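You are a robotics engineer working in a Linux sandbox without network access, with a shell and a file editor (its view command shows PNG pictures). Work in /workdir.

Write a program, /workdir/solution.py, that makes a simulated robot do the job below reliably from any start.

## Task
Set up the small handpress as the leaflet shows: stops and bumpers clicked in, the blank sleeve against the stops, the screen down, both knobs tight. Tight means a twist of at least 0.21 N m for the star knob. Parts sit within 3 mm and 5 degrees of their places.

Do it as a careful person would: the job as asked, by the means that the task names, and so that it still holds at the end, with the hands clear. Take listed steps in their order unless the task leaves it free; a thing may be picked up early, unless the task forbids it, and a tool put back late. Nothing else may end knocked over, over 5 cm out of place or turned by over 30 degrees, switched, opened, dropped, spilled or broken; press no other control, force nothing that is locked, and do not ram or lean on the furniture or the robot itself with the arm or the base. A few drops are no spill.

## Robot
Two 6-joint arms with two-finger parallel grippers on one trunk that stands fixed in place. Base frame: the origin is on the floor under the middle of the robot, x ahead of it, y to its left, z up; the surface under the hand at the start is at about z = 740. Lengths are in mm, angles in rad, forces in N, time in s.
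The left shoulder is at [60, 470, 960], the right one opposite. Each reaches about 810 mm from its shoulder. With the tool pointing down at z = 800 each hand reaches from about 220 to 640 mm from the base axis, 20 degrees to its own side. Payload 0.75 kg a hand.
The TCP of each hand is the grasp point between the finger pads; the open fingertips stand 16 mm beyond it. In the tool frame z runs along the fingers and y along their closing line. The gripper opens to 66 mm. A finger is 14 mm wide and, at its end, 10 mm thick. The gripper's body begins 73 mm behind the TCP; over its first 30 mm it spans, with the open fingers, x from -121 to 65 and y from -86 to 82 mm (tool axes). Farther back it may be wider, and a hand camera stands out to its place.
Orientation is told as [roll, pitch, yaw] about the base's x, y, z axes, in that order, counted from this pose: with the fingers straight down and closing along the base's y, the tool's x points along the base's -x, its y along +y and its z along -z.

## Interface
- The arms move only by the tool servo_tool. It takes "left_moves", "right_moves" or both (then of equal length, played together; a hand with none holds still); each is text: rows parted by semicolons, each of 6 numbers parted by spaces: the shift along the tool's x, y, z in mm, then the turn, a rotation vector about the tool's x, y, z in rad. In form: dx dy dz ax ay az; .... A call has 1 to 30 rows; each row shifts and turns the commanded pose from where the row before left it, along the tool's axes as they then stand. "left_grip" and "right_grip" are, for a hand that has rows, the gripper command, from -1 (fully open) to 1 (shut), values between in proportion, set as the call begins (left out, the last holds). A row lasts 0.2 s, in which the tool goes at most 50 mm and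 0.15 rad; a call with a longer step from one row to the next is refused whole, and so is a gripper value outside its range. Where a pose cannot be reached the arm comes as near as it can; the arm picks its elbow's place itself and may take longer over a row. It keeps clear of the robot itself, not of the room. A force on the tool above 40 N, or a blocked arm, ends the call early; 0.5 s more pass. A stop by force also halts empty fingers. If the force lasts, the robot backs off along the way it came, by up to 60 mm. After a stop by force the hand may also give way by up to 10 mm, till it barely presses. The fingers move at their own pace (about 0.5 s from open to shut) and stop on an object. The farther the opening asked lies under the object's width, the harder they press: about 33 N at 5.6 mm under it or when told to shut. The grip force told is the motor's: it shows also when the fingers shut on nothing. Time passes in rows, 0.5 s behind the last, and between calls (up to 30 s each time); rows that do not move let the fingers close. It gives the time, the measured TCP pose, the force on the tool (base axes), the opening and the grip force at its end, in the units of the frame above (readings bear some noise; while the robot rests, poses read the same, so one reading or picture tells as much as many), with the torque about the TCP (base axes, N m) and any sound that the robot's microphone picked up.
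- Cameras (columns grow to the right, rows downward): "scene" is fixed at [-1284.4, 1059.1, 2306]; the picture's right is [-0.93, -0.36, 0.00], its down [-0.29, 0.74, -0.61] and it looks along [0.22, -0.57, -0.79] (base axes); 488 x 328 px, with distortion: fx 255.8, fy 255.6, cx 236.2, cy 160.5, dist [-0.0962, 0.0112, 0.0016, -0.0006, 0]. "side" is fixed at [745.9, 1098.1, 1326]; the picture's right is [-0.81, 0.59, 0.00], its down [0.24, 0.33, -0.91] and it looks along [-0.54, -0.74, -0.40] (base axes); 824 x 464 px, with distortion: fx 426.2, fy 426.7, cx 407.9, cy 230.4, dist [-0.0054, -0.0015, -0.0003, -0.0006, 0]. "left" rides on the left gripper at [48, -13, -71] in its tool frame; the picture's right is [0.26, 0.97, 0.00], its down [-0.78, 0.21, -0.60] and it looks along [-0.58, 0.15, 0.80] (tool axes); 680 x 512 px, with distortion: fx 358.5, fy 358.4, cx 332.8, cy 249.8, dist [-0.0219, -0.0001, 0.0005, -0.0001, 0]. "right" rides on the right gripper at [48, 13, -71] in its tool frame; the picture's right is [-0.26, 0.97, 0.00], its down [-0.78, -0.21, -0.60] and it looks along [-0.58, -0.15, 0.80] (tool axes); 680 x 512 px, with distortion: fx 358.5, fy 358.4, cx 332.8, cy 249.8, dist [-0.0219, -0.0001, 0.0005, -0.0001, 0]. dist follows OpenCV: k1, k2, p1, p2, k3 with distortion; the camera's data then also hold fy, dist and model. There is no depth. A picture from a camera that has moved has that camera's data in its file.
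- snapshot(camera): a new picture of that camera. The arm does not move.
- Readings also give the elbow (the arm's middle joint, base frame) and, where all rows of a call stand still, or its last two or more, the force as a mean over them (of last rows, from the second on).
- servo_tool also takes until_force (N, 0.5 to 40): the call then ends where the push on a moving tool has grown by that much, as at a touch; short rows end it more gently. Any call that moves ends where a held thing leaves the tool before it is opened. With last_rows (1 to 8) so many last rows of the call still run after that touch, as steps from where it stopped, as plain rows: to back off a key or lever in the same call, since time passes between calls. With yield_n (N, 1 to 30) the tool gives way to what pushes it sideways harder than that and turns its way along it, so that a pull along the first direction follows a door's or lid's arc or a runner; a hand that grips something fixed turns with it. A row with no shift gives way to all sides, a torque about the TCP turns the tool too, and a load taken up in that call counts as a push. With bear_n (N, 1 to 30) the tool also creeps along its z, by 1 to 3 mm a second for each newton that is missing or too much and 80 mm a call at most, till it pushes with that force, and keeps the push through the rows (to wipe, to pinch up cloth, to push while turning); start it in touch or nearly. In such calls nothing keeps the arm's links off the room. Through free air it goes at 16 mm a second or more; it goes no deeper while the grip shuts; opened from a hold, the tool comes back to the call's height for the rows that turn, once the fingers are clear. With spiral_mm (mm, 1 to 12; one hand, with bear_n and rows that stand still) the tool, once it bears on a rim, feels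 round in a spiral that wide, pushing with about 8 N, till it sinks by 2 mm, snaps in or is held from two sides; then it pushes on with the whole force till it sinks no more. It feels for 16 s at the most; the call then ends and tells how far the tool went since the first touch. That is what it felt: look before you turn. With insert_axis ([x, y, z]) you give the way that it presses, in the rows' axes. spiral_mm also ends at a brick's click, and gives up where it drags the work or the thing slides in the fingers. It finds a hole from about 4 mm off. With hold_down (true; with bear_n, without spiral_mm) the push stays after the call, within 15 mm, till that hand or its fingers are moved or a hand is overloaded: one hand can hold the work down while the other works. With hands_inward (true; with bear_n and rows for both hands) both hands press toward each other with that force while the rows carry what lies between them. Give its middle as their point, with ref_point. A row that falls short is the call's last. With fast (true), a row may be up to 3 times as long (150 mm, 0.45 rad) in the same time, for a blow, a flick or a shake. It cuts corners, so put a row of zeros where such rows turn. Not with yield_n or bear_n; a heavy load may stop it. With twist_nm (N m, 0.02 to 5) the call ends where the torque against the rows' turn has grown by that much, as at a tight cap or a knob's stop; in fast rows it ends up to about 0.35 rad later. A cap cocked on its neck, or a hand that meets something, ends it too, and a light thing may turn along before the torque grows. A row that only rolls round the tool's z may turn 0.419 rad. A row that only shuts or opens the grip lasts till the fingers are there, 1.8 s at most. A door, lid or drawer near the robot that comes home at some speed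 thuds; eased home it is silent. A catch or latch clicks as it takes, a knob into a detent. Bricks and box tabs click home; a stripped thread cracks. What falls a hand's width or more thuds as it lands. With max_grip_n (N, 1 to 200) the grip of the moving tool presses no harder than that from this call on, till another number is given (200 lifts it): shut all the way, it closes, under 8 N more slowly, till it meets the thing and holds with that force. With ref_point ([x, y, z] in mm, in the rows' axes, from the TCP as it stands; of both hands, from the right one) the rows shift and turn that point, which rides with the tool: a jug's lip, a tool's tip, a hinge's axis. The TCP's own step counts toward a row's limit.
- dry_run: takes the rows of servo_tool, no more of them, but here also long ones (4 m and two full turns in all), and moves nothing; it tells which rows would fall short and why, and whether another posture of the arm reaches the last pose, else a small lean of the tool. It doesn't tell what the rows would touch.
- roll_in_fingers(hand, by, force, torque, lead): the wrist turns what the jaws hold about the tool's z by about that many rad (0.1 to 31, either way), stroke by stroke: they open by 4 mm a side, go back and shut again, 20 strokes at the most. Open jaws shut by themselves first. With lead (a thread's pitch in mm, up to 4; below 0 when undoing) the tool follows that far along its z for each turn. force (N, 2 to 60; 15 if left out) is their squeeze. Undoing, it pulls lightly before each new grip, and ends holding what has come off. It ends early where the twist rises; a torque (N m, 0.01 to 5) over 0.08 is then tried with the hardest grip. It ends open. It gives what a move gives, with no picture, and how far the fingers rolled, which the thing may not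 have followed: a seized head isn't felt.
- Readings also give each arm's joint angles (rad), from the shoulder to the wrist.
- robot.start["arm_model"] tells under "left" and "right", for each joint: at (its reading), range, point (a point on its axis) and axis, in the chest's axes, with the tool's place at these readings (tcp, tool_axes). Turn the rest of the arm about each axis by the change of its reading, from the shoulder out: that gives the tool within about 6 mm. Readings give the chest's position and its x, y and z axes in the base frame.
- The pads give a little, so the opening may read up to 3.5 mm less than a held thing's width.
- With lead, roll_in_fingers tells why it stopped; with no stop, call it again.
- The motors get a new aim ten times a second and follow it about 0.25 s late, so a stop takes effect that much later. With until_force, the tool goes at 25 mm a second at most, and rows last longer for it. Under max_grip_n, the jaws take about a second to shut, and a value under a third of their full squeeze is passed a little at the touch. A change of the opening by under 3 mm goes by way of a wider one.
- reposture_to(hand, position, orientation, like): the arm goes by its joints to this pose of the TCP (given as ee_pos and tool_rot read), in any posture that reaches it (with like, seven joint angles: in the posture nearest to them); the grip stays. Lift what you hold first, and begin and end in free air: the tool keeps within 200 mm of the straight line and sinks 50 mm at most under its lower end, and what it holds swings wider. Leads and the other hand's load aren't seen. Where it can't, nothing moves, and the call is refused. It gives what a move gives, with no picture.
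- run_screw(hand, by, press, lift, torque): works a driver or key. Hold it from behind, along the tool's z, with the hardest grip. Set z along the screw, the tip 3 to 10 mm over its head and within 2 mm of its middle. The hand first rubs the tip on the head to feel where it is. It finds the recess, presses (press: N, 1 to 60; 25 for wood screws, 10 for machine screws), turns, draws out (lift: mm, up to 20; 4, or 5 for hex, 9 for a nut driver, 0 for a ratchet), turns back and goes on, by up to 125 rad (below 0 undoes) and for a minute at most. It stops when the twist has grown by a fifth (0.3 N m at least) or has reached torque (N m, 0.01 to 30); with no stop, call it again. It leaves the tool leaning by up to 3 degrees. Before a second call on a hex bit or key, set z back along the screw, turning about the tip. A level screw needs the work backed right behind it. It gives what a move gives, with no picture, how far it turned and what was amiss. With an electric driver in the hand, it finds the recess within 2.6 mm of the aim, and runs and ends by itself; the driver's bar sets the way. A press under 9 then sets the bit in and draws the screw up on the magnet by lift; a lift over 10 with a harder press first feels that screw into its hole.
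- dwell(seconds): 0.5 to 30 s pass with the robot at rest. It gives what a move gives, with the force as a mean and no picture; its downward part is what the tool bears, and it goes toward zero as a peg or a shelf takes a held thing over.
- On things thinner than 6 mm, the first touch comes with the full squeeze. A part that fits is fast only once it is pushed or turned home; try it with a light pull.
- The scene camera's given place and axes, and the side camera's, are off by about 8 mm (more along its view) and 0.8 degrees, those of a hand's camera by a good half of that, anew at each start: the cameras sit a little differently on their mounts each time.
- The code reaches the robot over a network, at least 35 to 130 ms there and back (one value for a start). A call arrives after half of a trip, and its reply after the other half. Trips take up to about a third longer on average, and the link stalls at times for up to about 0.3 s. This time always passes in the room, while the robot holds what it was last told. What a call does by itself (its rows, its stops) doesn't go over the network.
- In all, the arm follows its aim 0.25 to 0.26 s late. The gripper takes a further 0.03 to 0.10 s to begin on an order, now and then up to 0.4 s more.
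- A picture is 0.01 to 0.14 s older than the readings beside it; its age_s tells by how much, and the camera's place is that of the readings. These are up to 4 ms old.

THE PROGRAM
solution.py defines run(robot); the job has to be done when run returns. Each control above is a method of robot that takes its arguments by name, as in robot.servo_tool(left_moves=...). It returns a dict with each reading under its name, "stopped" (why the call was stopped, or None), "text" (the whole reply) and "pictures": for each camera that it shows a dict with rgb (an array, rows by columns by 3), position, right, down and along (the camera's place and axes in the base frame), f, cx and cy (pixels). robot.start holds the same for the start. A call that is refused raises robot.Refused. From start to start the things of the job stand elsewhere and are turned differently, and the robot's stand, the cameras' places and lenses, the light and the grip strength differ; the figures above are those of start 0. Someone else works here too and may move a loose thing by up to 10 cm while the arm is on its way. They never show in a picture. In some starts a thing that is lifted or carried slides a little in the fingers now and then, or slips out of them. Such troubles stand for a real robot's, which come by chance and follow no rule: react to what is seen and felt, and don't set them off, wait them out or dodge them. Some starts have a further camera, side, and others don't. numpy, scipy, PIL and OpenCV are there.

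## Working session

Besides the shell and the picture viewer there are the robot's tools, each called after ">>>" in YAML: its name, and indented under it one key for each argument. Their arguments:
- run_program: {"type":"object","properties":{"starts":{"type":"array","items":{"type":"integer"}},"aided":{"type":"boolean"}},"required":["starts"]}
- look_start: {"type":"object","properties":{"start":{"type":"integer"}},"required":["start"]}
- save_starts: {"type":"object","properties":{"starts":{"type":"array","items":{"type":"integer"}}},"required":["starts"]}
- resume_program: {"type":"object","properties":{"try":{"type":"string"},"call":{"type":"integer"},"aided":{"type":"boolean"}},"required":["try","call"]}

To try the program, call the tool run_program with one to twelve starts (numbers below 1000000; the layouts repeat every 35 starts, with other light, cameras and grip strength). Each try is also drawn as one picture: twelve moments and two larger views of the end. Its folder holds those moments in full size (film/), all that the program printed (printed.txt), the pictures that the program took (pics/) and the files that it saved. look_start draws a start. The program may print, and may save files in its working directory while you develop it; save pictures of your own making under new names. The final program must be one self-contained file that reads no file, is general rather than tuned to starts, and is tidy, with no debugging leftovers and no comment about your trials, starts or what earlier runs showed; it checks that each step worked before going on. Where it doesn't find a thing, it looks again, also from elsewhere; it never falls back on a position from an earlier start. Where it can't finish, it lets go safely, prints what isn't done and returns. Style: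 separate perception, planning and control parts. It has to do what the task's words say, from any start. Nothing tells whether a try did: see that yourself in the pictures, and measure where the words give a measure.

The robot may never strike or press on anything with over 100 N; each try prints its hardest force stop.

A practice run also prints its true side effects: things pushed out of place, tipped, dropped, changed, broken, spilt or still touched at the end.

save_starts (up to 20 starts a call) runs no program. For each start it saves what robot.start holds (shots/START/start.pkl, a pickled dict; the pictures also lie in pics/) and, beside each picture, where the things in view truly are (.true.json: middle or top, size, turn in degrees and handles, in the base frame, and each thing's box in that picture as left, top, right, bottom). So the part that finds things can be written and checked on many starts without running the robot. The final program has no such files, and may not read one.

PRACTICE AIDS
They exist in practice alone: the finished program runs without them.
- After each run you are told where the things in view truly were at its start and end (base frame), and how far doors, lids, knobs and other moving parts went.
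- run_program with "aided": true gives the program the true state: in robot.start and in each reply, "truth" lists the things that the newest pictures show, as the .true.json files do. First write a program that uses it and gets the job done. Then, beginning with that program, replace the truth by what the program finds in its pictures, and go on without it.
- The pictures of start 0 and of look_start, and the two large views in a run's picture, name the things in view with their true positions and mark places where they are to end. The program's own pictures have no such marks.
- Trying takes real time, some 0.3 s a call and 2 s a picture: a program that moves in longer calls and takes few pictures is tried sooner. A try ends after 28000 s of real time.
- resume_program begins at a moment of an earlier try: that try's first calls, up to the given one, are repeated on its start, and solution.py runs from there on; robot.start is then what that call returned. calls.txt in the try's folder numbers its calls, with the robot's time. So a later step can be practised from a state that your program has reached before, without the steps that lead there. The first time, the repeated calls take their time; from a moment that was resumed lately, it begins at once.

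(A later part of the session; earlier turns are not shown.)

```bash
cd /workdir; ls; wc -l src/*.py exp/*.py; cat build.sh
```

```text
build.sh
crop.py
exp
mont.py
pics
runs
shots
solution.py
src
start0
v
    26 src/00_head.py
   163 src/10_geometry.py
    83 src/20_shapes.py
    17 src/21_hand.py
   118 src/22_parts.py
   165 src/30_view.py
   172 src/31_calib.py
   184 src/40_planning.py
   171 src/50_control.py
    82 src/52_moves.py
    53 exp/al.py
    14 exp/al2.py
    12 exp/an2.py
    33 exp/armerr.py
    48 exp/base0.py
    26 exp/cal1.py
     3 exp/dev.py
    30 exp/e1.py
    29 exp/e2.py
    22 exp/fing.py
    35 exp/fing2.py
    34 exp/fitp.py
    17 exp/fr.py
    21 exp/g_bed.py
    22 exp/g_jaw.py
    36 exp/g_parts.py
    17 exp/g_sq.py
    30 exp/g_tray.py
    73 exp/harness.py
   129 exp/lab.py
    14 exp/lay.py
    15 exp/pl1.py
    66 exp/sfm.py
    14 exp/stiff.py
    40 exp/sv.py
    23 exp/t1.py
    14 exp/t10.py
    15 exp/t2.py
     5 exp/t3.py
    15 exp/t4.py
    29 exp/t5.py
    20 exp/t6.py
    23 exp/t7.py
    19 exp/t8.py
     9 exp/t9.py
  2186 total
#!/bin/bash
cd /workdir
if [ -z "$1" ]; then cat src/*.py > solution.py; else cat src/*.py exp/harness.py exp/lab.py > solution.py; echo "CK=$(python3 -c "import sys;print(repr(sys.argv[1:]))" "${@:2}")" >> solution.py; cat $1 >> solution.py; fi
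python3 -m py_compile solution.py && rm -rf __pycache__
```

```bash
cd /workdir; cat src/00_head.py src/10_geometry.py src/20_shapes.py src/21_hand.py src/22_parts.py
```

```text
"""Set up the sleeve handpress in the order of its leaflet.

Parts of this file: geometry and kinematics, models of the things, perception,
planning, control, and the steps of the job. Lengths are in mm, angles in rad,
and poses are 4 x 4 matrices in the base frame unless a name says otherwise.
"""
import itertools

import cv2
import numpy as np
from scipy import sparse
from scipy.sparse.linalg import spsolve
from scipy.spatial import ConvexHull
from scipy.spatial.transform import Rotation

cv2.setNumThreads(1)

HANDS = ("left", "right")
DEG = np.pi / 180
X, Y, Z = np.eye(3)


class Failure(Exception):
    """A step did not work out."""


# ----------------------------------------------------------------------------
# Geometry
# ----------------------------------------------------------------------------

def unit(v):
    v = np.asarray(v, float)
    return v / np.maximum(np.linalg.norm(v, axis=-1, keepdims=True), 1e-12)


def wrap(angle):
    return (angle + np.pi) % (2 * np.pi) - np.pi


def rot(vector):
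    return cv2.Rodrigues(np.asarray(vector, float))[0]


def rotvec(R):
    return Rotation.from_matrix(R[:3, :3]).as_rotvec()


def pose(p=(0, 0, 0), R=None):
    T = np.eye(4)
    T[:3, 3] = p
    if R is not None:
        T[:3, :3] = R
    return T


def level(x, y, z, yaw=0.0):
    return pose((x, y, z), rot(Z * yaw))


def inverse(T):
    return pose(-T[:3, :3].T @ T[:3, 3], T[:3, :3].T)


def carry(T, points):
    return np.asarray(points, float) @ T[:3, :3].T + T[:3, 3]


def shifted(T, shift):
    return pose(T[:3, 3] + shift, T[:3, :3])


def turned(T, vector, point):
    """T turned by a rotation vector about a point."""
    R = rot(vector)
    return pose(point + R @ (T[:3, 3] - point), R @ T[:3, :3])


def nudged(T, twist):
    """T shifted by twist[:3] and turned about its own origin by twist[3:]."""
    return pose(T[:3, 3] + twist[:3], rot(twist[3:]) @ T[:3, :3])


def twist_between(A, B):
    return np.r_[B[:3, 3] - A[:3, 3], rotvec(B[:3, :3] @ A[:3, :3].T)]


def yaw_of(T):
    return np.arctan2(T[1, 0] - T[0, 1], T[0, 0] + T[1, 1])


def tilt_of(T):
    return np.arccos(np.clip(T[2, 2], -1, 1))


def gap(A, B):
    return np.linalg.norm(A[:3, 3] - B[:3, 3])


class Convex:
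    """A convex solid: the points with normals @ point <= limits."""

    def __init__(self, corners):
        hull = ConvexHull(corners)
        planes = np.unique(np.round(hull.equations, 5), axis=0)
        self.normals, self.limits = planes[:, :3], -planes[:, 3]
        self.corners = hull.points[hull.vertices]

    def distance(self, points):
        """Height of points over the nearest face; below zero inside."""
        return (points @ self.normals.T - self.limits).max(-1)

    def hides(self, points, eye, grow=-0.2):
        """Which points does the solid cover, seen from the eye?"""
        start = self.normals @ eye - self.limits - grow
        slope = (points - eye) @ self.normals.T
        cross = -start / np.where(np.abs(slope) < 1e-9, 1e-9, slope)
        enter = np.where(slope <= -1e-9, cross, 0).max(1)
        leave = np.where(slope > -1e-9, cross, 1).min(1)
        return enter < leave


# ----------------------------------------------------------------------------
# Kinematics
# ----------------------------------------------------------------------------

class Chain:
    """A six-joint arm whose last three axes meet in the wrist."""

    JOINTS = [0, 1, 3, 4, 5, 6]

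    def __init__(self, model, chest):
        T = np.eye(4)
        axes, points = [], []
        for j in self.JOINTS:
            axis, point = np.array(model["axis"][j]), np.array(model["point"][j])
            axes.append(T[:3, :3] @ axis)
            points.append(carry(T, point))
            T = T @ turned(np.eye(4), -unit(axis) * model["at"][j], point)
        self.sign = np.sign(axes[0][2])
        self.shoulder = points[1] + chest
        self.upper = (points[2] - points[1]) * [1, 0, 1]
        self.forearm = np.linalg.norm(points[4] - points[2])
        self.hand = np.linalg.norm(carry(T, model["tcp"]) - points[4])
        self.low, self.high = np.array(model["range"])[self.JOINTS].T

    def joints(self, q):
        """Axes and points of the joints, and the tool's pose."""
        R, point, axes, points = np.eye(3), self.shoulder, [], []
        links = (0 * Z, self.upper, self.forearm * Z, 0 * Z, 0 * Z, self.hand * Z)
        for angle, axis, link in zip(q, (self.sign * Z, Y, Y, self.sign * Z, Y, self.sign * Z), links):
            axes.append(R @ axis)
            points.append(point)
            R = R @ rot(axis * angle)
            point = point + R @ link
        return np.array(axes), np.array(points), pose(point, R)

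    def forward(self, q):
        return self.joints(q)[2]

    def jacobian(self, q, point):
        """Shift of a point that rides with the tool, and its turn, per joint."""
        axes, points, _ = self.joints(q)
        return np.c_[np.cross(axes, point - points), axes].T

    def solve(self, T):
        """Joint angles with the elbow up and the wrist bent down, for one pose or many; NaN out of reach."""
        x, y, z = np.moveaxis(T[..., :3, 3] - self.hand * T[..., :3, 2] - self.shoulder, -1, 0)
        upper, kink = np.linalg.norm(self.upper), np.arctan2(self.upper[0], self.upper[2])
        cosine = (x * x + y * y + z * z - upper ** 2 - self.forearm ** 2) / (2 * upper * self.forearm)
        bend, waist = np.arccos(np.where(np.abs(cosine) <= 1, cosine, np.nan)), np.arctan2(y, x)
        lift = (np.arctan2(np.hypot(x, y), z) - kink
                - np.arctan2(self.forearm * np.sin(bend), upper + self.forearm * cosine))
        side = np.stack([-np.sin(waist), np.cos(waist), 0 * waist], -1)
        slope = (lift + bend + kink)[..., None]
        along = np.cross(side, Z) * np.sin(slope) + Z * np.cos(slope)
        M = np.stack([np.cross(side, along), side, along], -2) @ T[..., :3, :3]
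        return np.stack([self.sign * waist, lift, bend + kink, self.sign * np.arctan2(M[..., 1, 2], M[..., 0, 2]),
                         np.arccos(np.clip(M[..., 2, 2], -1, 1)),
                         self.sign * np.arctan2(M[..., 2, 1], -M[..., 2, 0])], -1)


DOWN = np.diag([-1.0, 1.0, -1.0])


def tool_axes(heading, tilt=0.0, roll=0.0):
    """Fingers down, then tilted toward the heading, then rolled about themselves."""
    return rot(Z * heading) @ rot(-Y * tilt) @ DOWN @ rot(Z * roll)


# ----------------------------------------------------------------------------
# Models of the things
# ----------------------------------------------------------------------------

def rectangle(x0, x1, y0, y1):
    return np.array([[x0, y0], [x1, y0], [x1, y1], [x0, y1]], float)


def circle(radius, centre=(0, 0), count=20):
    angles = np.arange(count) * 2 * np.pi / count
    return np.c_[np.cos(angles), np.sin(angles)] * np.reshape(radius, (-1, 1)) + centre


def raised(outline, z):
    return np.c_[outline, np.full(len(outline), float(z))]


class Shape:
    """Convex solids, and points on the edges that a camera can see on them."""

    def __init__(self, step):
        self.step = step
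        self.solids = []
        self.edges = np.zeros((0, 4, 3))    # point, tangent, normals of the two faces
        self.sharp = np.zeros(0, bool)      # the others show only as a silhouette

    def edge(self, a, b, first, second, sharp=True, count=None):
        count = count or max(1, int(round(np.linalg.norm(b - a) / self.step)))
        rows = [[a + (b - a) * (i + 0.5) / count, unit(b - a), first, second] for i in range(count)]
        self.edges = np.concatenate([self.edges, rows])
        self.sharp = np.r_[self.sharp, [sharp] * count]
        return self

    def mark(self, outline, z, facing=Z):
        """An outline that lies in a face, such as the rim of a hole."""
        points = raised(outline, z)
        for a, b in zip(points, np.roll(points, -1, 0)):
            self.edge(a, b, facing, facing)
        return self

    def solid(self, outline, z0, z1):
        self.solids.append(Convex(np.r_[raised(outline, z0), raised(outline, z1)]))
        return self

    def prism(self, outline, z0, z1, foot=True, core=None):
        """An upright prism; core is the convex part of an outline that is not convex."""
        low, high = raised(outline, z0), raised(outline, z1)
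        sides = unit(np.cross(np.roll(low, -1, 0) - low, Z))
        for i, side in enumerate(sides):
            j = (i + 1) % len(sides)
            self.edge(high[i], high[j], Z, side)
            if foot:
                self.edge(low[i], low[j], -Z, side)
            self.edge(low[j], high[j], side, sides[j], sharp=side @ sides[j] < 0.5)
        return self.solid(outline if core is None else core, z0, z1)

    def lathe(self, profile, sharp, count=20):
        """A convex turned part, given by radii and heights from below; sharp lists the rings that stand out."""
        rings = [raised(circle(radius, count=count), z) for radius, z in profile]
        faces = [unit(np.cross(np.roll(low, -1, 0) - low, high - low)) for low, high in zip(rings, rings[1:])]
        faces = [np.tile(-Z, (count, 1)), *faces, np.tile(Z, (count, 1))]
        for k, ring in enumerate(rings):
            for i in range(count):
                j = (i + 1) % count
                self.edge(ring[i], ring[j], faces[k][i], faces[k + 1][i], sharp=k in sharp)
                if k and profile[k][1] - profile[k - 1][1] > 2:
                    self.edge(rings[k - 1][j], ring[j], faces[k][i], faces[k][j], sharp=False)
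        self.solids.append(Convex(np.concatenate(rings)))
        return self

    def corners(self):
        return np.concatenate([solid.corners for solid in self.solids])

    def distance(self, points):
        return np.min([solid.distance(points) for solid in self.solids], 0)

    def facing(self, eye):
        """Which edge points are turned toward an eye, given in the shape's frame."""
        sight = unit(eye - self.edges[:, 0])
        first, second = (self.edges[:, 2] * sight).sum(1), (self.edges[:, 3] * sight).sum(1)
        return np.where(self.sharp, np.maximum(first, second) > 0.12, first * second < 0)


# A finger, with y counted outward from its pad.
FINGER = [
    Convex([[-2.4, 0, 16.6], [7.7, 0, 17.6], [-2.4, 2, 16.6], [7.7, 2, 17.6], [-14, 2.5, -15], [17, 1.5, -15],
            [-11, 14, -15], [14, 16, -15]]),
    Convex([[-14, 2.5, -15], [17, 1.5, -15], [-11, 14, -15], [14, 16, -15], [-30, 6, -60], [30, 1, -50],
            [-26, 34, -60], [26, 32, -45], [26, 1, -39]]),
    Convex([[26, 1, -39], [26, 42, -39], [28, 1, -50], [28, 56, -50], [34, 4, -62], [34, 56, -62], [34, 4, -75],
            [34, 56, -75], [-30, 6, -60], [-30, 6, -75], [-26, 56, -60], [-26, 56, -75], [14, 42, -39]]),
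]
BODY = [Convex(list(itertools.product((-121, 65), (-86, 86), (-103, -73)))),
        Convex(list(itertools.product((-60, 55), (-50, 50), (-215, -103))))]
# Corners of the line that a finger's silhouette follows in its own camera.
FINGER_LINE = np.array([[-20.13, 4.94, -33.4], [-2.27, -0.02, 16.62], [7.69, 0.36, 18.1], [12.19, 11.91, -5.9]])
FINGERTIP = np.array([2.7, 0.0, 16.5])
FULL_OPENING = 66.0


TABLE, BOARD_TOP, BED_TOP = 740.0, 748.0, 770.0

# Places on the bed, whose frame lies in the middle of its top with x toward the hinge.
RECESS = (-10.0, 25.0)
STOP_HOLES = [(75.0, 58.5), (-95.0, 58.5), (-146.6, 25.0)]
BUMPER_HOLES = [(-154.0, 89.0), (-154.0, -39.0)]
STUDS = [(139.0, 73.0), (139.0, -23.0)]
SLOT = (-60.0, -90.0)
HINGE_TOP, STUD_TOP, STEM = 6.0, 41.0, 8.0


def bed_shape():
    shape = Shape(8).prism(rectangle(-180, 180, -120, 120), -30, 0, foot=False)
    shape.solids.clear()
    shape.solid(rectangle(-180, 180, -120, 120), -30, -9)
    for block in ((-180, -136.5, -120, 120), (116.5, 180, -120, 120), (-137, -30, 50.5, 120), (10, 117, 50.5, 120),
                  (-137, -30, -120, -0.5), (10, 117, -120, -0.5), (-31, 11, 71, 120), (-31, 11, -120, -21)):
        shape.solid(rectangle(*block), -10, 0)
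    half = np.array([[-126.5, 25.5], [-20, 25.5], [-20, 46], [20, 46], [20, 25.5], [126.5, 25.5]])
    shape.mark(np.r_[half, -half] + RECESS, 0)
    for hole in STOP_HOLES:
        shape.mark(circle(4, hole, 12), 0).mark(circle(7, hole, 12), 0)
    for hole in BUMPER_HOLES:
        shape.mark(circle(5, hole, 12), 0)
    shape.prism(rectangle(-118, -2, -104, -76), 0, 12).mark(rectangle(-108, -12, -94, -86), 12)
    shape.mark(rectangle(122, 163, -50, 100), HINGE_TOP).solid(rectangle(122, 163, -50, 100), 0, HINGE_TOP)
    shape.solid(rectangle(163, 178, -50, 100), 0, 13)
    shape.step = 4
    for stud in STUDS:
        shape.prism(circle(3, stud, 12), HINGE_TOP, STUD_TOP, foot=False)
    return shape


def tray_shape():
    shape = Shape(8).prism(rectangle(-170, 170, -128, 128), -8, 0, foot=False)
    shape.prism(rectangle(-150, 90, 96, 112), 0, 12.5).prism(rectangle(18, 38, -50, 70), 0, 10)
    shape.prism(rectangle(111, 139, -46, 74), 0, 19)
    for x in (-85, 85):
        shape.prism(rectangle(x - 6, x + 6, -128, -66), 0, 10)
    return shape


def board_shape():
    shape = Shape(8).prism(rectangle(-170, 170, -130, 130), -8, 0, foot=False)
    for x in (-100, 100):
        shape.prism(rectangle(x - 6, x + 6, -120, 120), 0, 10)
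    return shape


def screen_shape():
    shape = Shape(8).prism(rectangle(-160, 160, -80, 80), 0, 20).mark(rectangle(-138, 128, -58, 58), 20)
    shape.solids.clear()
    for bar in ((-160, -138, -80, 80), (128, 160, -80, 80), (-139, 129, 58, 80), (-139, 129, -80, -58)):
        shape.solid(rectangle(*bar), 0, 20)
    shape.solid(rectangle(-139, 129, -59, 59), 0, 1)
    return shape.mark(circle(3.8, (144, 48), 10), 20).mark(circle(3.8, (144, -48), 10), 20)


def peg_shape(head, height, stem):
    shape = Shape(3).lathe([(head, 0), (head, height - 0.8), (head - 0.7, height)], (0, 2))
    return shape.lathe([(stem - 0.8, -STEM), (stem, 0.8 - STEM), (stem, 0)], (0, 2), 12)


def knob_shape():
    star = circle(14.6 + 1.74 * np.cos(np.arange(36) * np.pi / 3), count=36)
    return Shape(3).prism(star, 11, 23, core=circle(14.6, count=12)).prism(circle(7.5, count=12), 0, 11)


def jaw_shape():
    shape = Shape(3).prism(rectangle(-15, 21.3, -21, 21), 0, 8).prism(rectangle(17.6, 21.3, -21, 21), -8, 0)
    return shape.mark(circle(3.4, count=12), 8)


def squeegee_shape():
    return Shape(5).prism(rectangle(-45, 45, -9, 9), 18, 73).prism(rectangle(-47, 47, -3, 3), 0, 18)


class Kind:
    """A sort of thing: its shape, and how many turns about its z leave it the same (0: any)."""

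    def __init__(self, name, shape, fold=1):
        self.name, self.shape, self.fold = name, shape, fold

    def twins(self, T):
        """The poses that cannot be told from T."""
        count = self.fold or 24
        return [T @ level(0, 0, 0, 2 * np.pi * k / count) for k in range(count)]


BED = Kind("bed", bed_shape())
TRAY = Kind("tray", tray_shape())
BOARD = Kind("board", board_shape(), 2)
PLATEN = Kind("platen", Shape(8).prism(rectangle(-126, 126, -25, 25), 0, 9), 2)
STOP = Kind("stop", peg_shape(11, 5, 3.9), 0)
BUMPER = Kind("bumper", peg_shape(10, 6, 4.8), 0)
SLEEVE = Kind("sleeve", Shape(8).prism(rectangle(-125, 125, -22, 22), 0, 3, foot=False), 2)
SCREEN = Kind("screen", screen_shape())
JAW = Kind("jaw", jaw_shape())
KNOB = Kind("knob", knob_shape(), 6)
SQUEEGEE = Kind("squeegee", squeegee_shape(), 2)


class Thing:
    """One thing on the table or in a hand."""

    def __init__(self, kind, T):
        self.kind, self.pose = kind, T
        self.seat = None    # its pose in the bed's frame, once it is fitted

    @property
    def shape(self):
        return self.kind.shape

    @property
    def place(self):
        return self.pose[:3, 3]
```

```bash
cd /workdir; cat src/30_view.py src/31_calib.py
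```

```text
# ----------------------------------------------------------------------------
# Perception: pictures and edges
# ----------------------------------------------------------------------------

def sample(image, pixels):
    """Interpolated values of an image at an array of pixel positions."""
    flat = pixels.reshape(-1, pixels.shape[-2], 2).astype(np.float32)
    values = cv2.remap(image, flat, None, cv2.INTER_LINEAR, borderMode=cv2.BORDER_REPLICATE)
    return values.reshape(pixels.shape[:-1] + image.shape[2:]).astype(np.float32)


def colour_step(difference, mean):
    """Size of a change of colour, relative to the brightness at which it happens."""
    grey = difference.mean(-1)
    tint = difference - grey[..., None]
    return np.sqrt(grey ** 2 + (tint ** 2).sum(-1)) / (mean.mean(-1) + 25)


class View:
    """A picture of a hand camera, with the pose from which it was taken."""

    def __init__(self, eye, picture, q, opening):
        self.eye, self.q, self.opening = eye, q, opening
        self.rgb = np.ascontiguousarray(picture["rgb"][:, :, :3])
        self.K = np.array([[picture["f"], 0, picture["cx"] - 0.5],
                           [0, picture.get("fy", picture["f"]), picture["cy"] - 0.5], [0, 0, 1]])
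        self.dist = np.asarray(picture.get("dist", np.zeros(5)), float)
        self.pose = eye.tool(q) @ eye.mount
        self.mask = None

    @property
    def origin(self):
        return self.pose[:3, 3]

    @property
    def tool(self):
        return self.pose @ inverse(self.eye.mount)

    def pixels(self, local):
        """Pixels of points given in the camera's frame."""
        depth = np.maximum(local[..., 2], 1.0)
        x, y = local[..., 0] / depth, local[..., 1] / depth
        k1, k2, p1, p2, _ = self.dist
        r2 = np.minimum(x * x + y * y, 3.0)
        radial = 1 + r2 * (k1 + k2 * r2)
        u = x * radial + 2 * p1 * x * y + p2 * (r2 + 2 * x * x)
        v = y * radial + p1 * (r2 + 2 * y * y) + 2 * p2 * x * y
        return np.stack([self.K[0, 0] * u + self.K[0, 2], self.K[1, 1] * v + self.K[1, 2]], -1)

    def project(self, points):
        return self.pixels((points - self.origin) @ self.pose[:3, :3])

    def slopes(self, points):
        """Change of each point's pixel with its place (n x 2 x 3)."""
        return np.stack([self.project(points + 0.05 * a) - self.project(points - 0.05 * a)
                         for a in (X, Y, Z)], -1) * 10

    def rays(self, pixels):
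        flat = cv2.undistortPoints(np.asarray(pixels, float).reshape(-1, 1, 2), self.K, self.dist)[:, 0]
        return unit(np.c_[flat, np.ones(len(flat))] @ self.pose[:3, :3].T)

    def on_plane(self, pixels, z):
        rays = self.rays(pixels)
        return self.origin + rays * ((z - self.origin[2]) / np.minimum(rays[:, 2:], -1e-3))

    def free(self):
        """The pixels that the fingers leave free."""
        if self.mask is None:
            self.mask = np.full(self.rgb.shape[:2], 255, np.uint8)
            to_camera = inverse(self.eye.mount)
            for side, solid in itertools.product((1, -1), FINGER):
                corners = carry(to_camera, (solid.corners + Y * self.opening / 2) * [1, side, 1])
                cuts = [a + (b - a) * (a[2] - 8) / (a[2] - b[2])
                        for a in corners[corners[:, 2] > 8] for b in corners[corners[:, 2] <= 8]]
                hull = cv2.convexHull(self.pixels(np.array([*corners[corners[:, 2] > 8], *cuts])).astype(np.int32))
                cv2.fillConvexPoly(self.mask, hull, 0)
            self.mask = cv2.erode(self.mask, np.ones((5, 5), np.uint8), borderValue=0,
                                  borderType=cv2.BORDER_CONSTANT)
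        return self.mask

    def shows(self, points):
        pixels = np.round(self.project(points)).astype(int)
        height, width = self.rgb.shape[:2]
        u, v = np.clip(pixels[..., 0], 0, width - 1), np.clip(pixels[..., 1], 0, height - 1)
        return (self.free()[v, u] > 0) & ((points - self.origin) @ self.pose[:3, 2] > 20)


class Edges:
    """The edge points of a posed shape that one view shows."""

    def __init__(self, view, shape, T, others=()):
        eye = carry(inverse(T), view.origin)
        points = carry(T, shape.edges[:, 0])
        index = np.flatnonzero(shape.facing(eye) & view.shows(points))
        for other, S in [(shape, T), *others]:
            local, eye = carry(inverse(S), points), carry(inverse(S), view.origin)
            for solid in other.solids:
                if len(index):
                    index = index[~solid.hides(local[index], eye, -0.2 if other is shape else 0.0)]
        self.view, self.index, self.points = view, index, points[index]
        self.pixels = view.project(self.points)
        slopes = view.slopes(self.points)
        self.along = unit(np.einsum("nij,nj->ni", slopes, shape.edges[index, 1] @ T[:3, :3].T))
        self.across = self.along[:, ::-1] * [1, -1]
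        self.slopes = np.einsum("ni,nij->nj", self.across, slopes)

    def contrast(self, reach):
        """Offsets across the edges, and how strong an edge the picture has at each."""
        offsets = np.arange(-reach - 2, reach + 3.0)
        line = self.pixels[:, None] + self.across[:, None] * offsets[:, None]
        left, middle, right = (sample(self.view.rgb, line + k * self.along[:, None]) for k in (-1.5, 0, 1.5))
        mean = (left + middle + right) / 3
        across = colour_step(mean[:, 2:] - mean[:, :-2], mean[:, 1:-1])
        along = colour_step(right - left, mean)[:, 1:-1] / 1.5
        return offsets[1:-1], np.maximum(across - 0.7 * along, 0)

    def search(self, reach):
        """Per point: how many pixels away the likeliest edge lies, and its weight."""
        if not len(self.index):
            return np.zeros(0), np.zeros(0)
        offsets, strength = self.contrast(reach)
        before, at, after = strength[:, :-2], strength[:, 1:-1], strength[:, 2:]
        merit = np.sqrt(at) * (at >= before) * (at >= after) * np.exp(-0.7 * (offsets[1:-1] / reach) ** 2)
        n, k = np.arange(len(merit)), merit.argmax(1)
        a, b, c = before[n, k], at[n, k], after[n, k]
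        found = offsets[k + 1] + np.clip(0.5 * (a - c) / np.minimum(a - 2 * b + c, -1e-6), -0.5, 0.5)
        return found, np.clip((b - 0.02) / 0.08, 0, 1) * (merit[n, k] > 0)

    def support(self):
        """Per point, from 0 to 1: does the picture have an edge right there?"""
        found, weight = self.search(2)
        return weight * np.exp(-0.5 * (found / 0.9) ** 2)

    def rows(self, about):
        """Change of each offset with a twist of the shape about a point."""
        return np.c_[self.slopes, np.cross(self.points - about, self.slopes)]


def robust_solve(rows, found, weight, scale, stiffness, pull):
    """The step x that best meets rows @ x = found and stays near pull, with few false edges heeded."""
    step = np.zeros(rows.shape[1])
    for width in (3 * scale, 1.5 * scale, scale, scale):
        w = weight / (1 + ((rows @ step - found) / width) ** 2) ** 2 / max(1.0, scale) ** 2
        step = np.linalg.solve(rows.T @ (rows * w[:, None]) + np.diag(stiffness),
                               rows.T @ (w * found) + stiffness * pull)
    return step


def fit_shape(shape, T, views, slack, others=(), reaches=(6, 4, 2, 2)):
    """Move a shape onto its edges; slack is how far its shift and turn are trusted, per axis."""
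    start, stiffness = T, 1 / np.asarray(slack, float) ** 2
    for reach in reaches:
        seen = [Edges(view, shape, T, others) for view in views]
        found, weight = np.concatenate([edges.search(reach) for edges in seen], 1)
        rows = np.concatenate([edges.rows(T[:3, 3]) for edges in seen])
        T = nudged(T, robust_solve(rows, found, weight, 0.4 * reach, stiffness, twist_between(T, start)))
    return T


def agreement(shape, T, views, others=()):
    """The share of a shape's edges that the views confirm, and how many points tell so."""
    support = np.concatenate([Edges(view, shape, T, others).support() for view in views])
    return support.sum() / (len(support) + 8), len(support)


# ----------------------------------------------------------------------------
# Perception: where the hands and their cameras truly are
# ----------------------------------------------------------------------------

def camera_pose(picture):
    axes = Rotation.from_matrix(np.c_[picture["right"], picture["down"], picture["along"]]).as_matrix()
    return pose(picture["position"], axes)


class Eye:
    """An arm as it truly is: the offsets of its joints and the seat of its camera."""

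    def __init__(self, chain, picture, q):
        self.chain = chain
        self.offsets = np.zeros(6)
        self.mount = inverse(chain.forward(q)) @ camera_pose(picture)
        self.mount_prior = self.mount

    def tool(self, q):
        return self.chain.forward(q + self.offsets)

    def seat(self, views):
        """Find the camera's place from the open fingers, which stand still in its pictures."""
        view = views[0]
        grey = np.sort([cv2.cvtColor(v.rgb, cv2.COLOR_RGB2GRAY) for v in views], 0)[-2:].mean(0)
        bright = np.log(grey.astype(np.float32) + 15)
        line = np.concatenate([np.linspace(a, b, n + 2)[1:-1] for a, b, n in
                               zip(FINGER_LINE, FINGER_LINE[1:], (20, 5, 16))])
        ahead = np.repeat(unit(np.diff(FINGER_LINE, axis=0)), (20, 5, 16), 0)
        points = np.concatenate([(line + Y * view.opening / 2) * [1, s, 1] for s in (1, -1)])
        tangents = np.concatenate([ahead * [s, 1, s] for s in (1, -1)])
        R, origin = self.mount[:3, :3], self.mount[:3, 3]

        def pixels(shift):
            return view.pixels((points - origin - shift) @ R)

        outward = unit(pixels(-0.1 * tangents) - pixels(0 * Z))[:, ::-1] * [1, -1]
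        best = np.zeros(3)
        for step, width, span in ((1.5, 7, 9), (0.5, 3, 4), (0.15, 1.5, 4), (0.05, 1.2, 3)):
            grid = best + step * (np.indices([2 * span + 1] * 3).reshape(3, -1).T - span) @ R.T
            places = pixels(grid[:, None])
            soft = cv2.GaussianBlur(bright if step > 0.2 else grey.astype(np.float32) / 100, (0, 0), width / 2)
            rise = sample(soft, places + width * outward / 2) - sample(soft, places - width * outward / 2)
            best = grid[rise.mean(1).argmax()]
        self.mount = self.mount_prior = shifted(self.mount, best)
        for v in views:
            v.pose, v.mask = self.tool(v.q) @ self.mount, None


def find_tracks(views, height):
    """Spots of texture that show in several views: rough places, and (view, spot, u, v) rows."""
    sift, clahe = cv2.SIFT_create(1500, contrastThreshold=0.012), cv2.createCLAHE(2, (4, 4))
    features = []
    for view in views:
        keys, codes = sift.detectAndCompute(clahe.apply(cv2.cvtColor(view.rgb, cv2.COLOR_RGB2GRAY)),
                                            cv2.erode(view.free(), np.ones((11, 11), np.uint8)))
        if not keys:
            raise Failure("a camera shows nothing")
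        pixels = np.array([key.pt for key in keys]) - 0.25
        places = view.on_plane(pixels, height)
        near = np.linalg.norm(places - view.origin, axis=1) < 560
        local = view.rays(pixels) @ view.pose[:3, :3]
        features.append((pixels[near], np.sqrt(codes / codes.sum(1, keepdims=True))[near],
                         places[near].astype(np.float32), (local[:, :2] / local[:, 2:])[near]))
    parent = {}

    def root(item):
        while parent.setdefault(item, item) != item:
            item = parent[item]
        return item

    for (i, a), (j, b) in itertools.combinations(enumerate(features), 2):
        close = np.maximum(*(np.abs(a[2][:, None, k] - b[2][:, k]) for k in (0, 1))) < 80
        ours, theirs = np.flatnonzero(close.any(1)), np.flatnonzero(close.any(0))
        if min(len(ours), len(theirs)) < 40:
            continue
        alike = (a[1][ours] @ b[1][theirs].T) * close[np.ix_(ours, theirs)]
        match, mutual, n = alike.argmax(1), alike.argmax(0), np.arange(len(ours))
        best = alike[n, match]
        alike[n, match] = 0
        good = (1 - best < 0.65 * np.minimum(1 - alike.max(1), 0.25)) & (mutual[match] == n)
        ours, theirs = ours[good], theirs[match[good]]
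        if len(ours) < 12:
            continue
        _, fits = cv2.findEssentialMat(a[3][ours], b[3][theirs], np.eye(3), cv2.RANSAC, 0.99, 0.003, 150)
        if fits is not None and fits.sum() >= 10:
            for k, m in zip(ours[fits[:, 0] > 0], theirs[fits[:, 0] > 0]):
                parent[root((i, k))] = root((j, m))
    tracks = {}
    for item in list(parent):
        tracks.setdefault(root(item), []).append(item)
    tracks = [t for t in tracks.values() if len(t) >= 3 and len({i for i, _ in t}) == len(t)]
    if len(tracks) < 60:
        raise Failure("the pictures share too little to find the arms' true poses")
    places = np.array([np.mean([features[i][2][k] for i, k in t], 0) for t in tracks], float)
    return places, np.array([[i, n, *features[i][0][k]] for n, t in enumerate(tracks) for i, k in t])


class Bundle:
    """Joint offsets, camera seats, views and texture spots, adjusted together."""

    SCATTER = np.array([0.6] * 3 + [0.002] * 3)     # of a view about what the joints tell
    OFFSETS = np.array([0.02, 0.012, 0.015, 0.05, 0.05, 0.05])
    SEAT = np.array([0.4] * 3 + [0.006] * 3)

    def __init__(self, views, height):
        self.views = list(views)
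        self.eyes = list(dict.fromkeys(view.eye for view in views))
        self.spots, self.sightings = find_tracks(views, height)
        self.error = np.inf

    def adjust(self, scales, shape=None, T=None, others=()):
        """Returns the refined pose T of a level shape, if one is given."""
        for scale in scales:
            eyes_at = 6 * len(self.views)
            shape_at = eyes_at + 12 * len(self.eyes)
            spots_at = shape_at + 6
            blocks = []     # rows, their columns, and what they should come to

            def add(rows, columns, target):
                blocks.append((rows, np.broadcast_to(columns, rows.shape), target))

            errors = []
            for i, view in enumerate(self.views):
                own, eye = 6 * i + np.arange(6), view.eye
                sightings = self.sightings[self.sightings[:, 0] == i]
                index = sightings[:, 1].astype(int)
                points = self.spots[index]
                miss, slopes = sightings[:, 2:] - view.project(points), view.slopes(points)
                errors.append(np.linalg.norm(miss, axis=1))
                weight = 2 / np.sqrt(1 + (errors[-1] / scale) ** 2)
                columns = np.c_[np.tile(own, (len(index), 1)), spots_at + 3 * index[:, None] + np.arange(3)]
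                for k in (0, 1):
                    rows = np.c_[-slopes[:, k], -np.cross(points - view.origin, slopes[:, k]), slopes[:, k]]
                    add(rows * weight[:, None], columns, miss[:, k] * weight)
                if shape is not None:
                    edges = Edges(view, shape, T, others)
                    found, weight = edges.search(max(2, round(2 * scale)))
                    weight = np.sqrt(weight) / (1 + (found / (1.5 * scale)) ** 2)
                    add(np.c_[-edges.rows(view.origin), edges.rows(T[:3, 3])] * weight[:, None],
                        np.r_[own, shape_at + np.arange(6)], found * weight)
                tool = eye.tool(view.q)
                told, R = tool @ eye.mount, tool[:3, :3]
                seat = np.block([[R, np.cross(R.T, told[:3, 3] - carry(tool, FINGERTIP)).T], [0 * R, R]])
                rows = np.c_[np.eye(6), -eye.chain.jacobian(view.q + eye.offsets, told[:3, 3]), -seat]
                add(rows / self.SCATTER[:, None], np.r_[own, eyes_at + 12 * self.eyes.index(eye) + np.arange(12)],
                    twist_between(view.pose, told) / self.SCATTER)
            for i, eye in enumerate(self.eyes):
                back = eye.mount_prior @ inverse(eye.mount)
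                slack = np.r_[self.OFFSETS, self.SEAT]
                add(1 / slack[:, None], eyes_at + 12 * i + np.arange(12)[:, None],
                    np.r_[-eye.offsets, carry(back, FINGERTIP) - FINGERTIP, rotvec(back)] / slack)
            damping = np.r_[[0.01] * 3, 1e5, 1e5, 1, np.full(self.spots.size, 0.01)]
            add(damping[:, None], shape_at + np.arange(len(damping))[:, None], 0 * damping)
            widths = np.concatenate([np.full(len(rows), rows.shape[1]) for rows, _, _ in blocks])
            A = sparse.csr_matrix((np.concatenate([b[0].ravel() for b in blocks]),
                                   np.concatenate([b[1].ravel() for b in blocks]), np.r_[0, widths.cumsum()]))
            step = spsolve((A.T @ A).tocsc(), A.T @ np.concatenate([b[2] for b in blocks]),
                           permc_spec="MMD_AT_PLUS_A")
            for i, view in enumerate(self.views):
                view.pose = nudged(view.pose, step[6 * i:6 * i + 6])
            for i, eye in enumerate(self.eyes):
                offsets, shift, turn = np.split(step[eyes_at + 12 * i:][:12], [6, 9])
                eye.offsets = eye.offsets + offsets
                eye.mount = shifted(turned(eye.mount, turn, FINGERTIP), shift)
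            if shape is not None:
                T = nudged(T, step[shape_at:spots_at])
            self.spots = self.spots + step[spots_at:].reshape(-1, 3)
            self.error = np.median(np.concatenate(errors))
        return T
```

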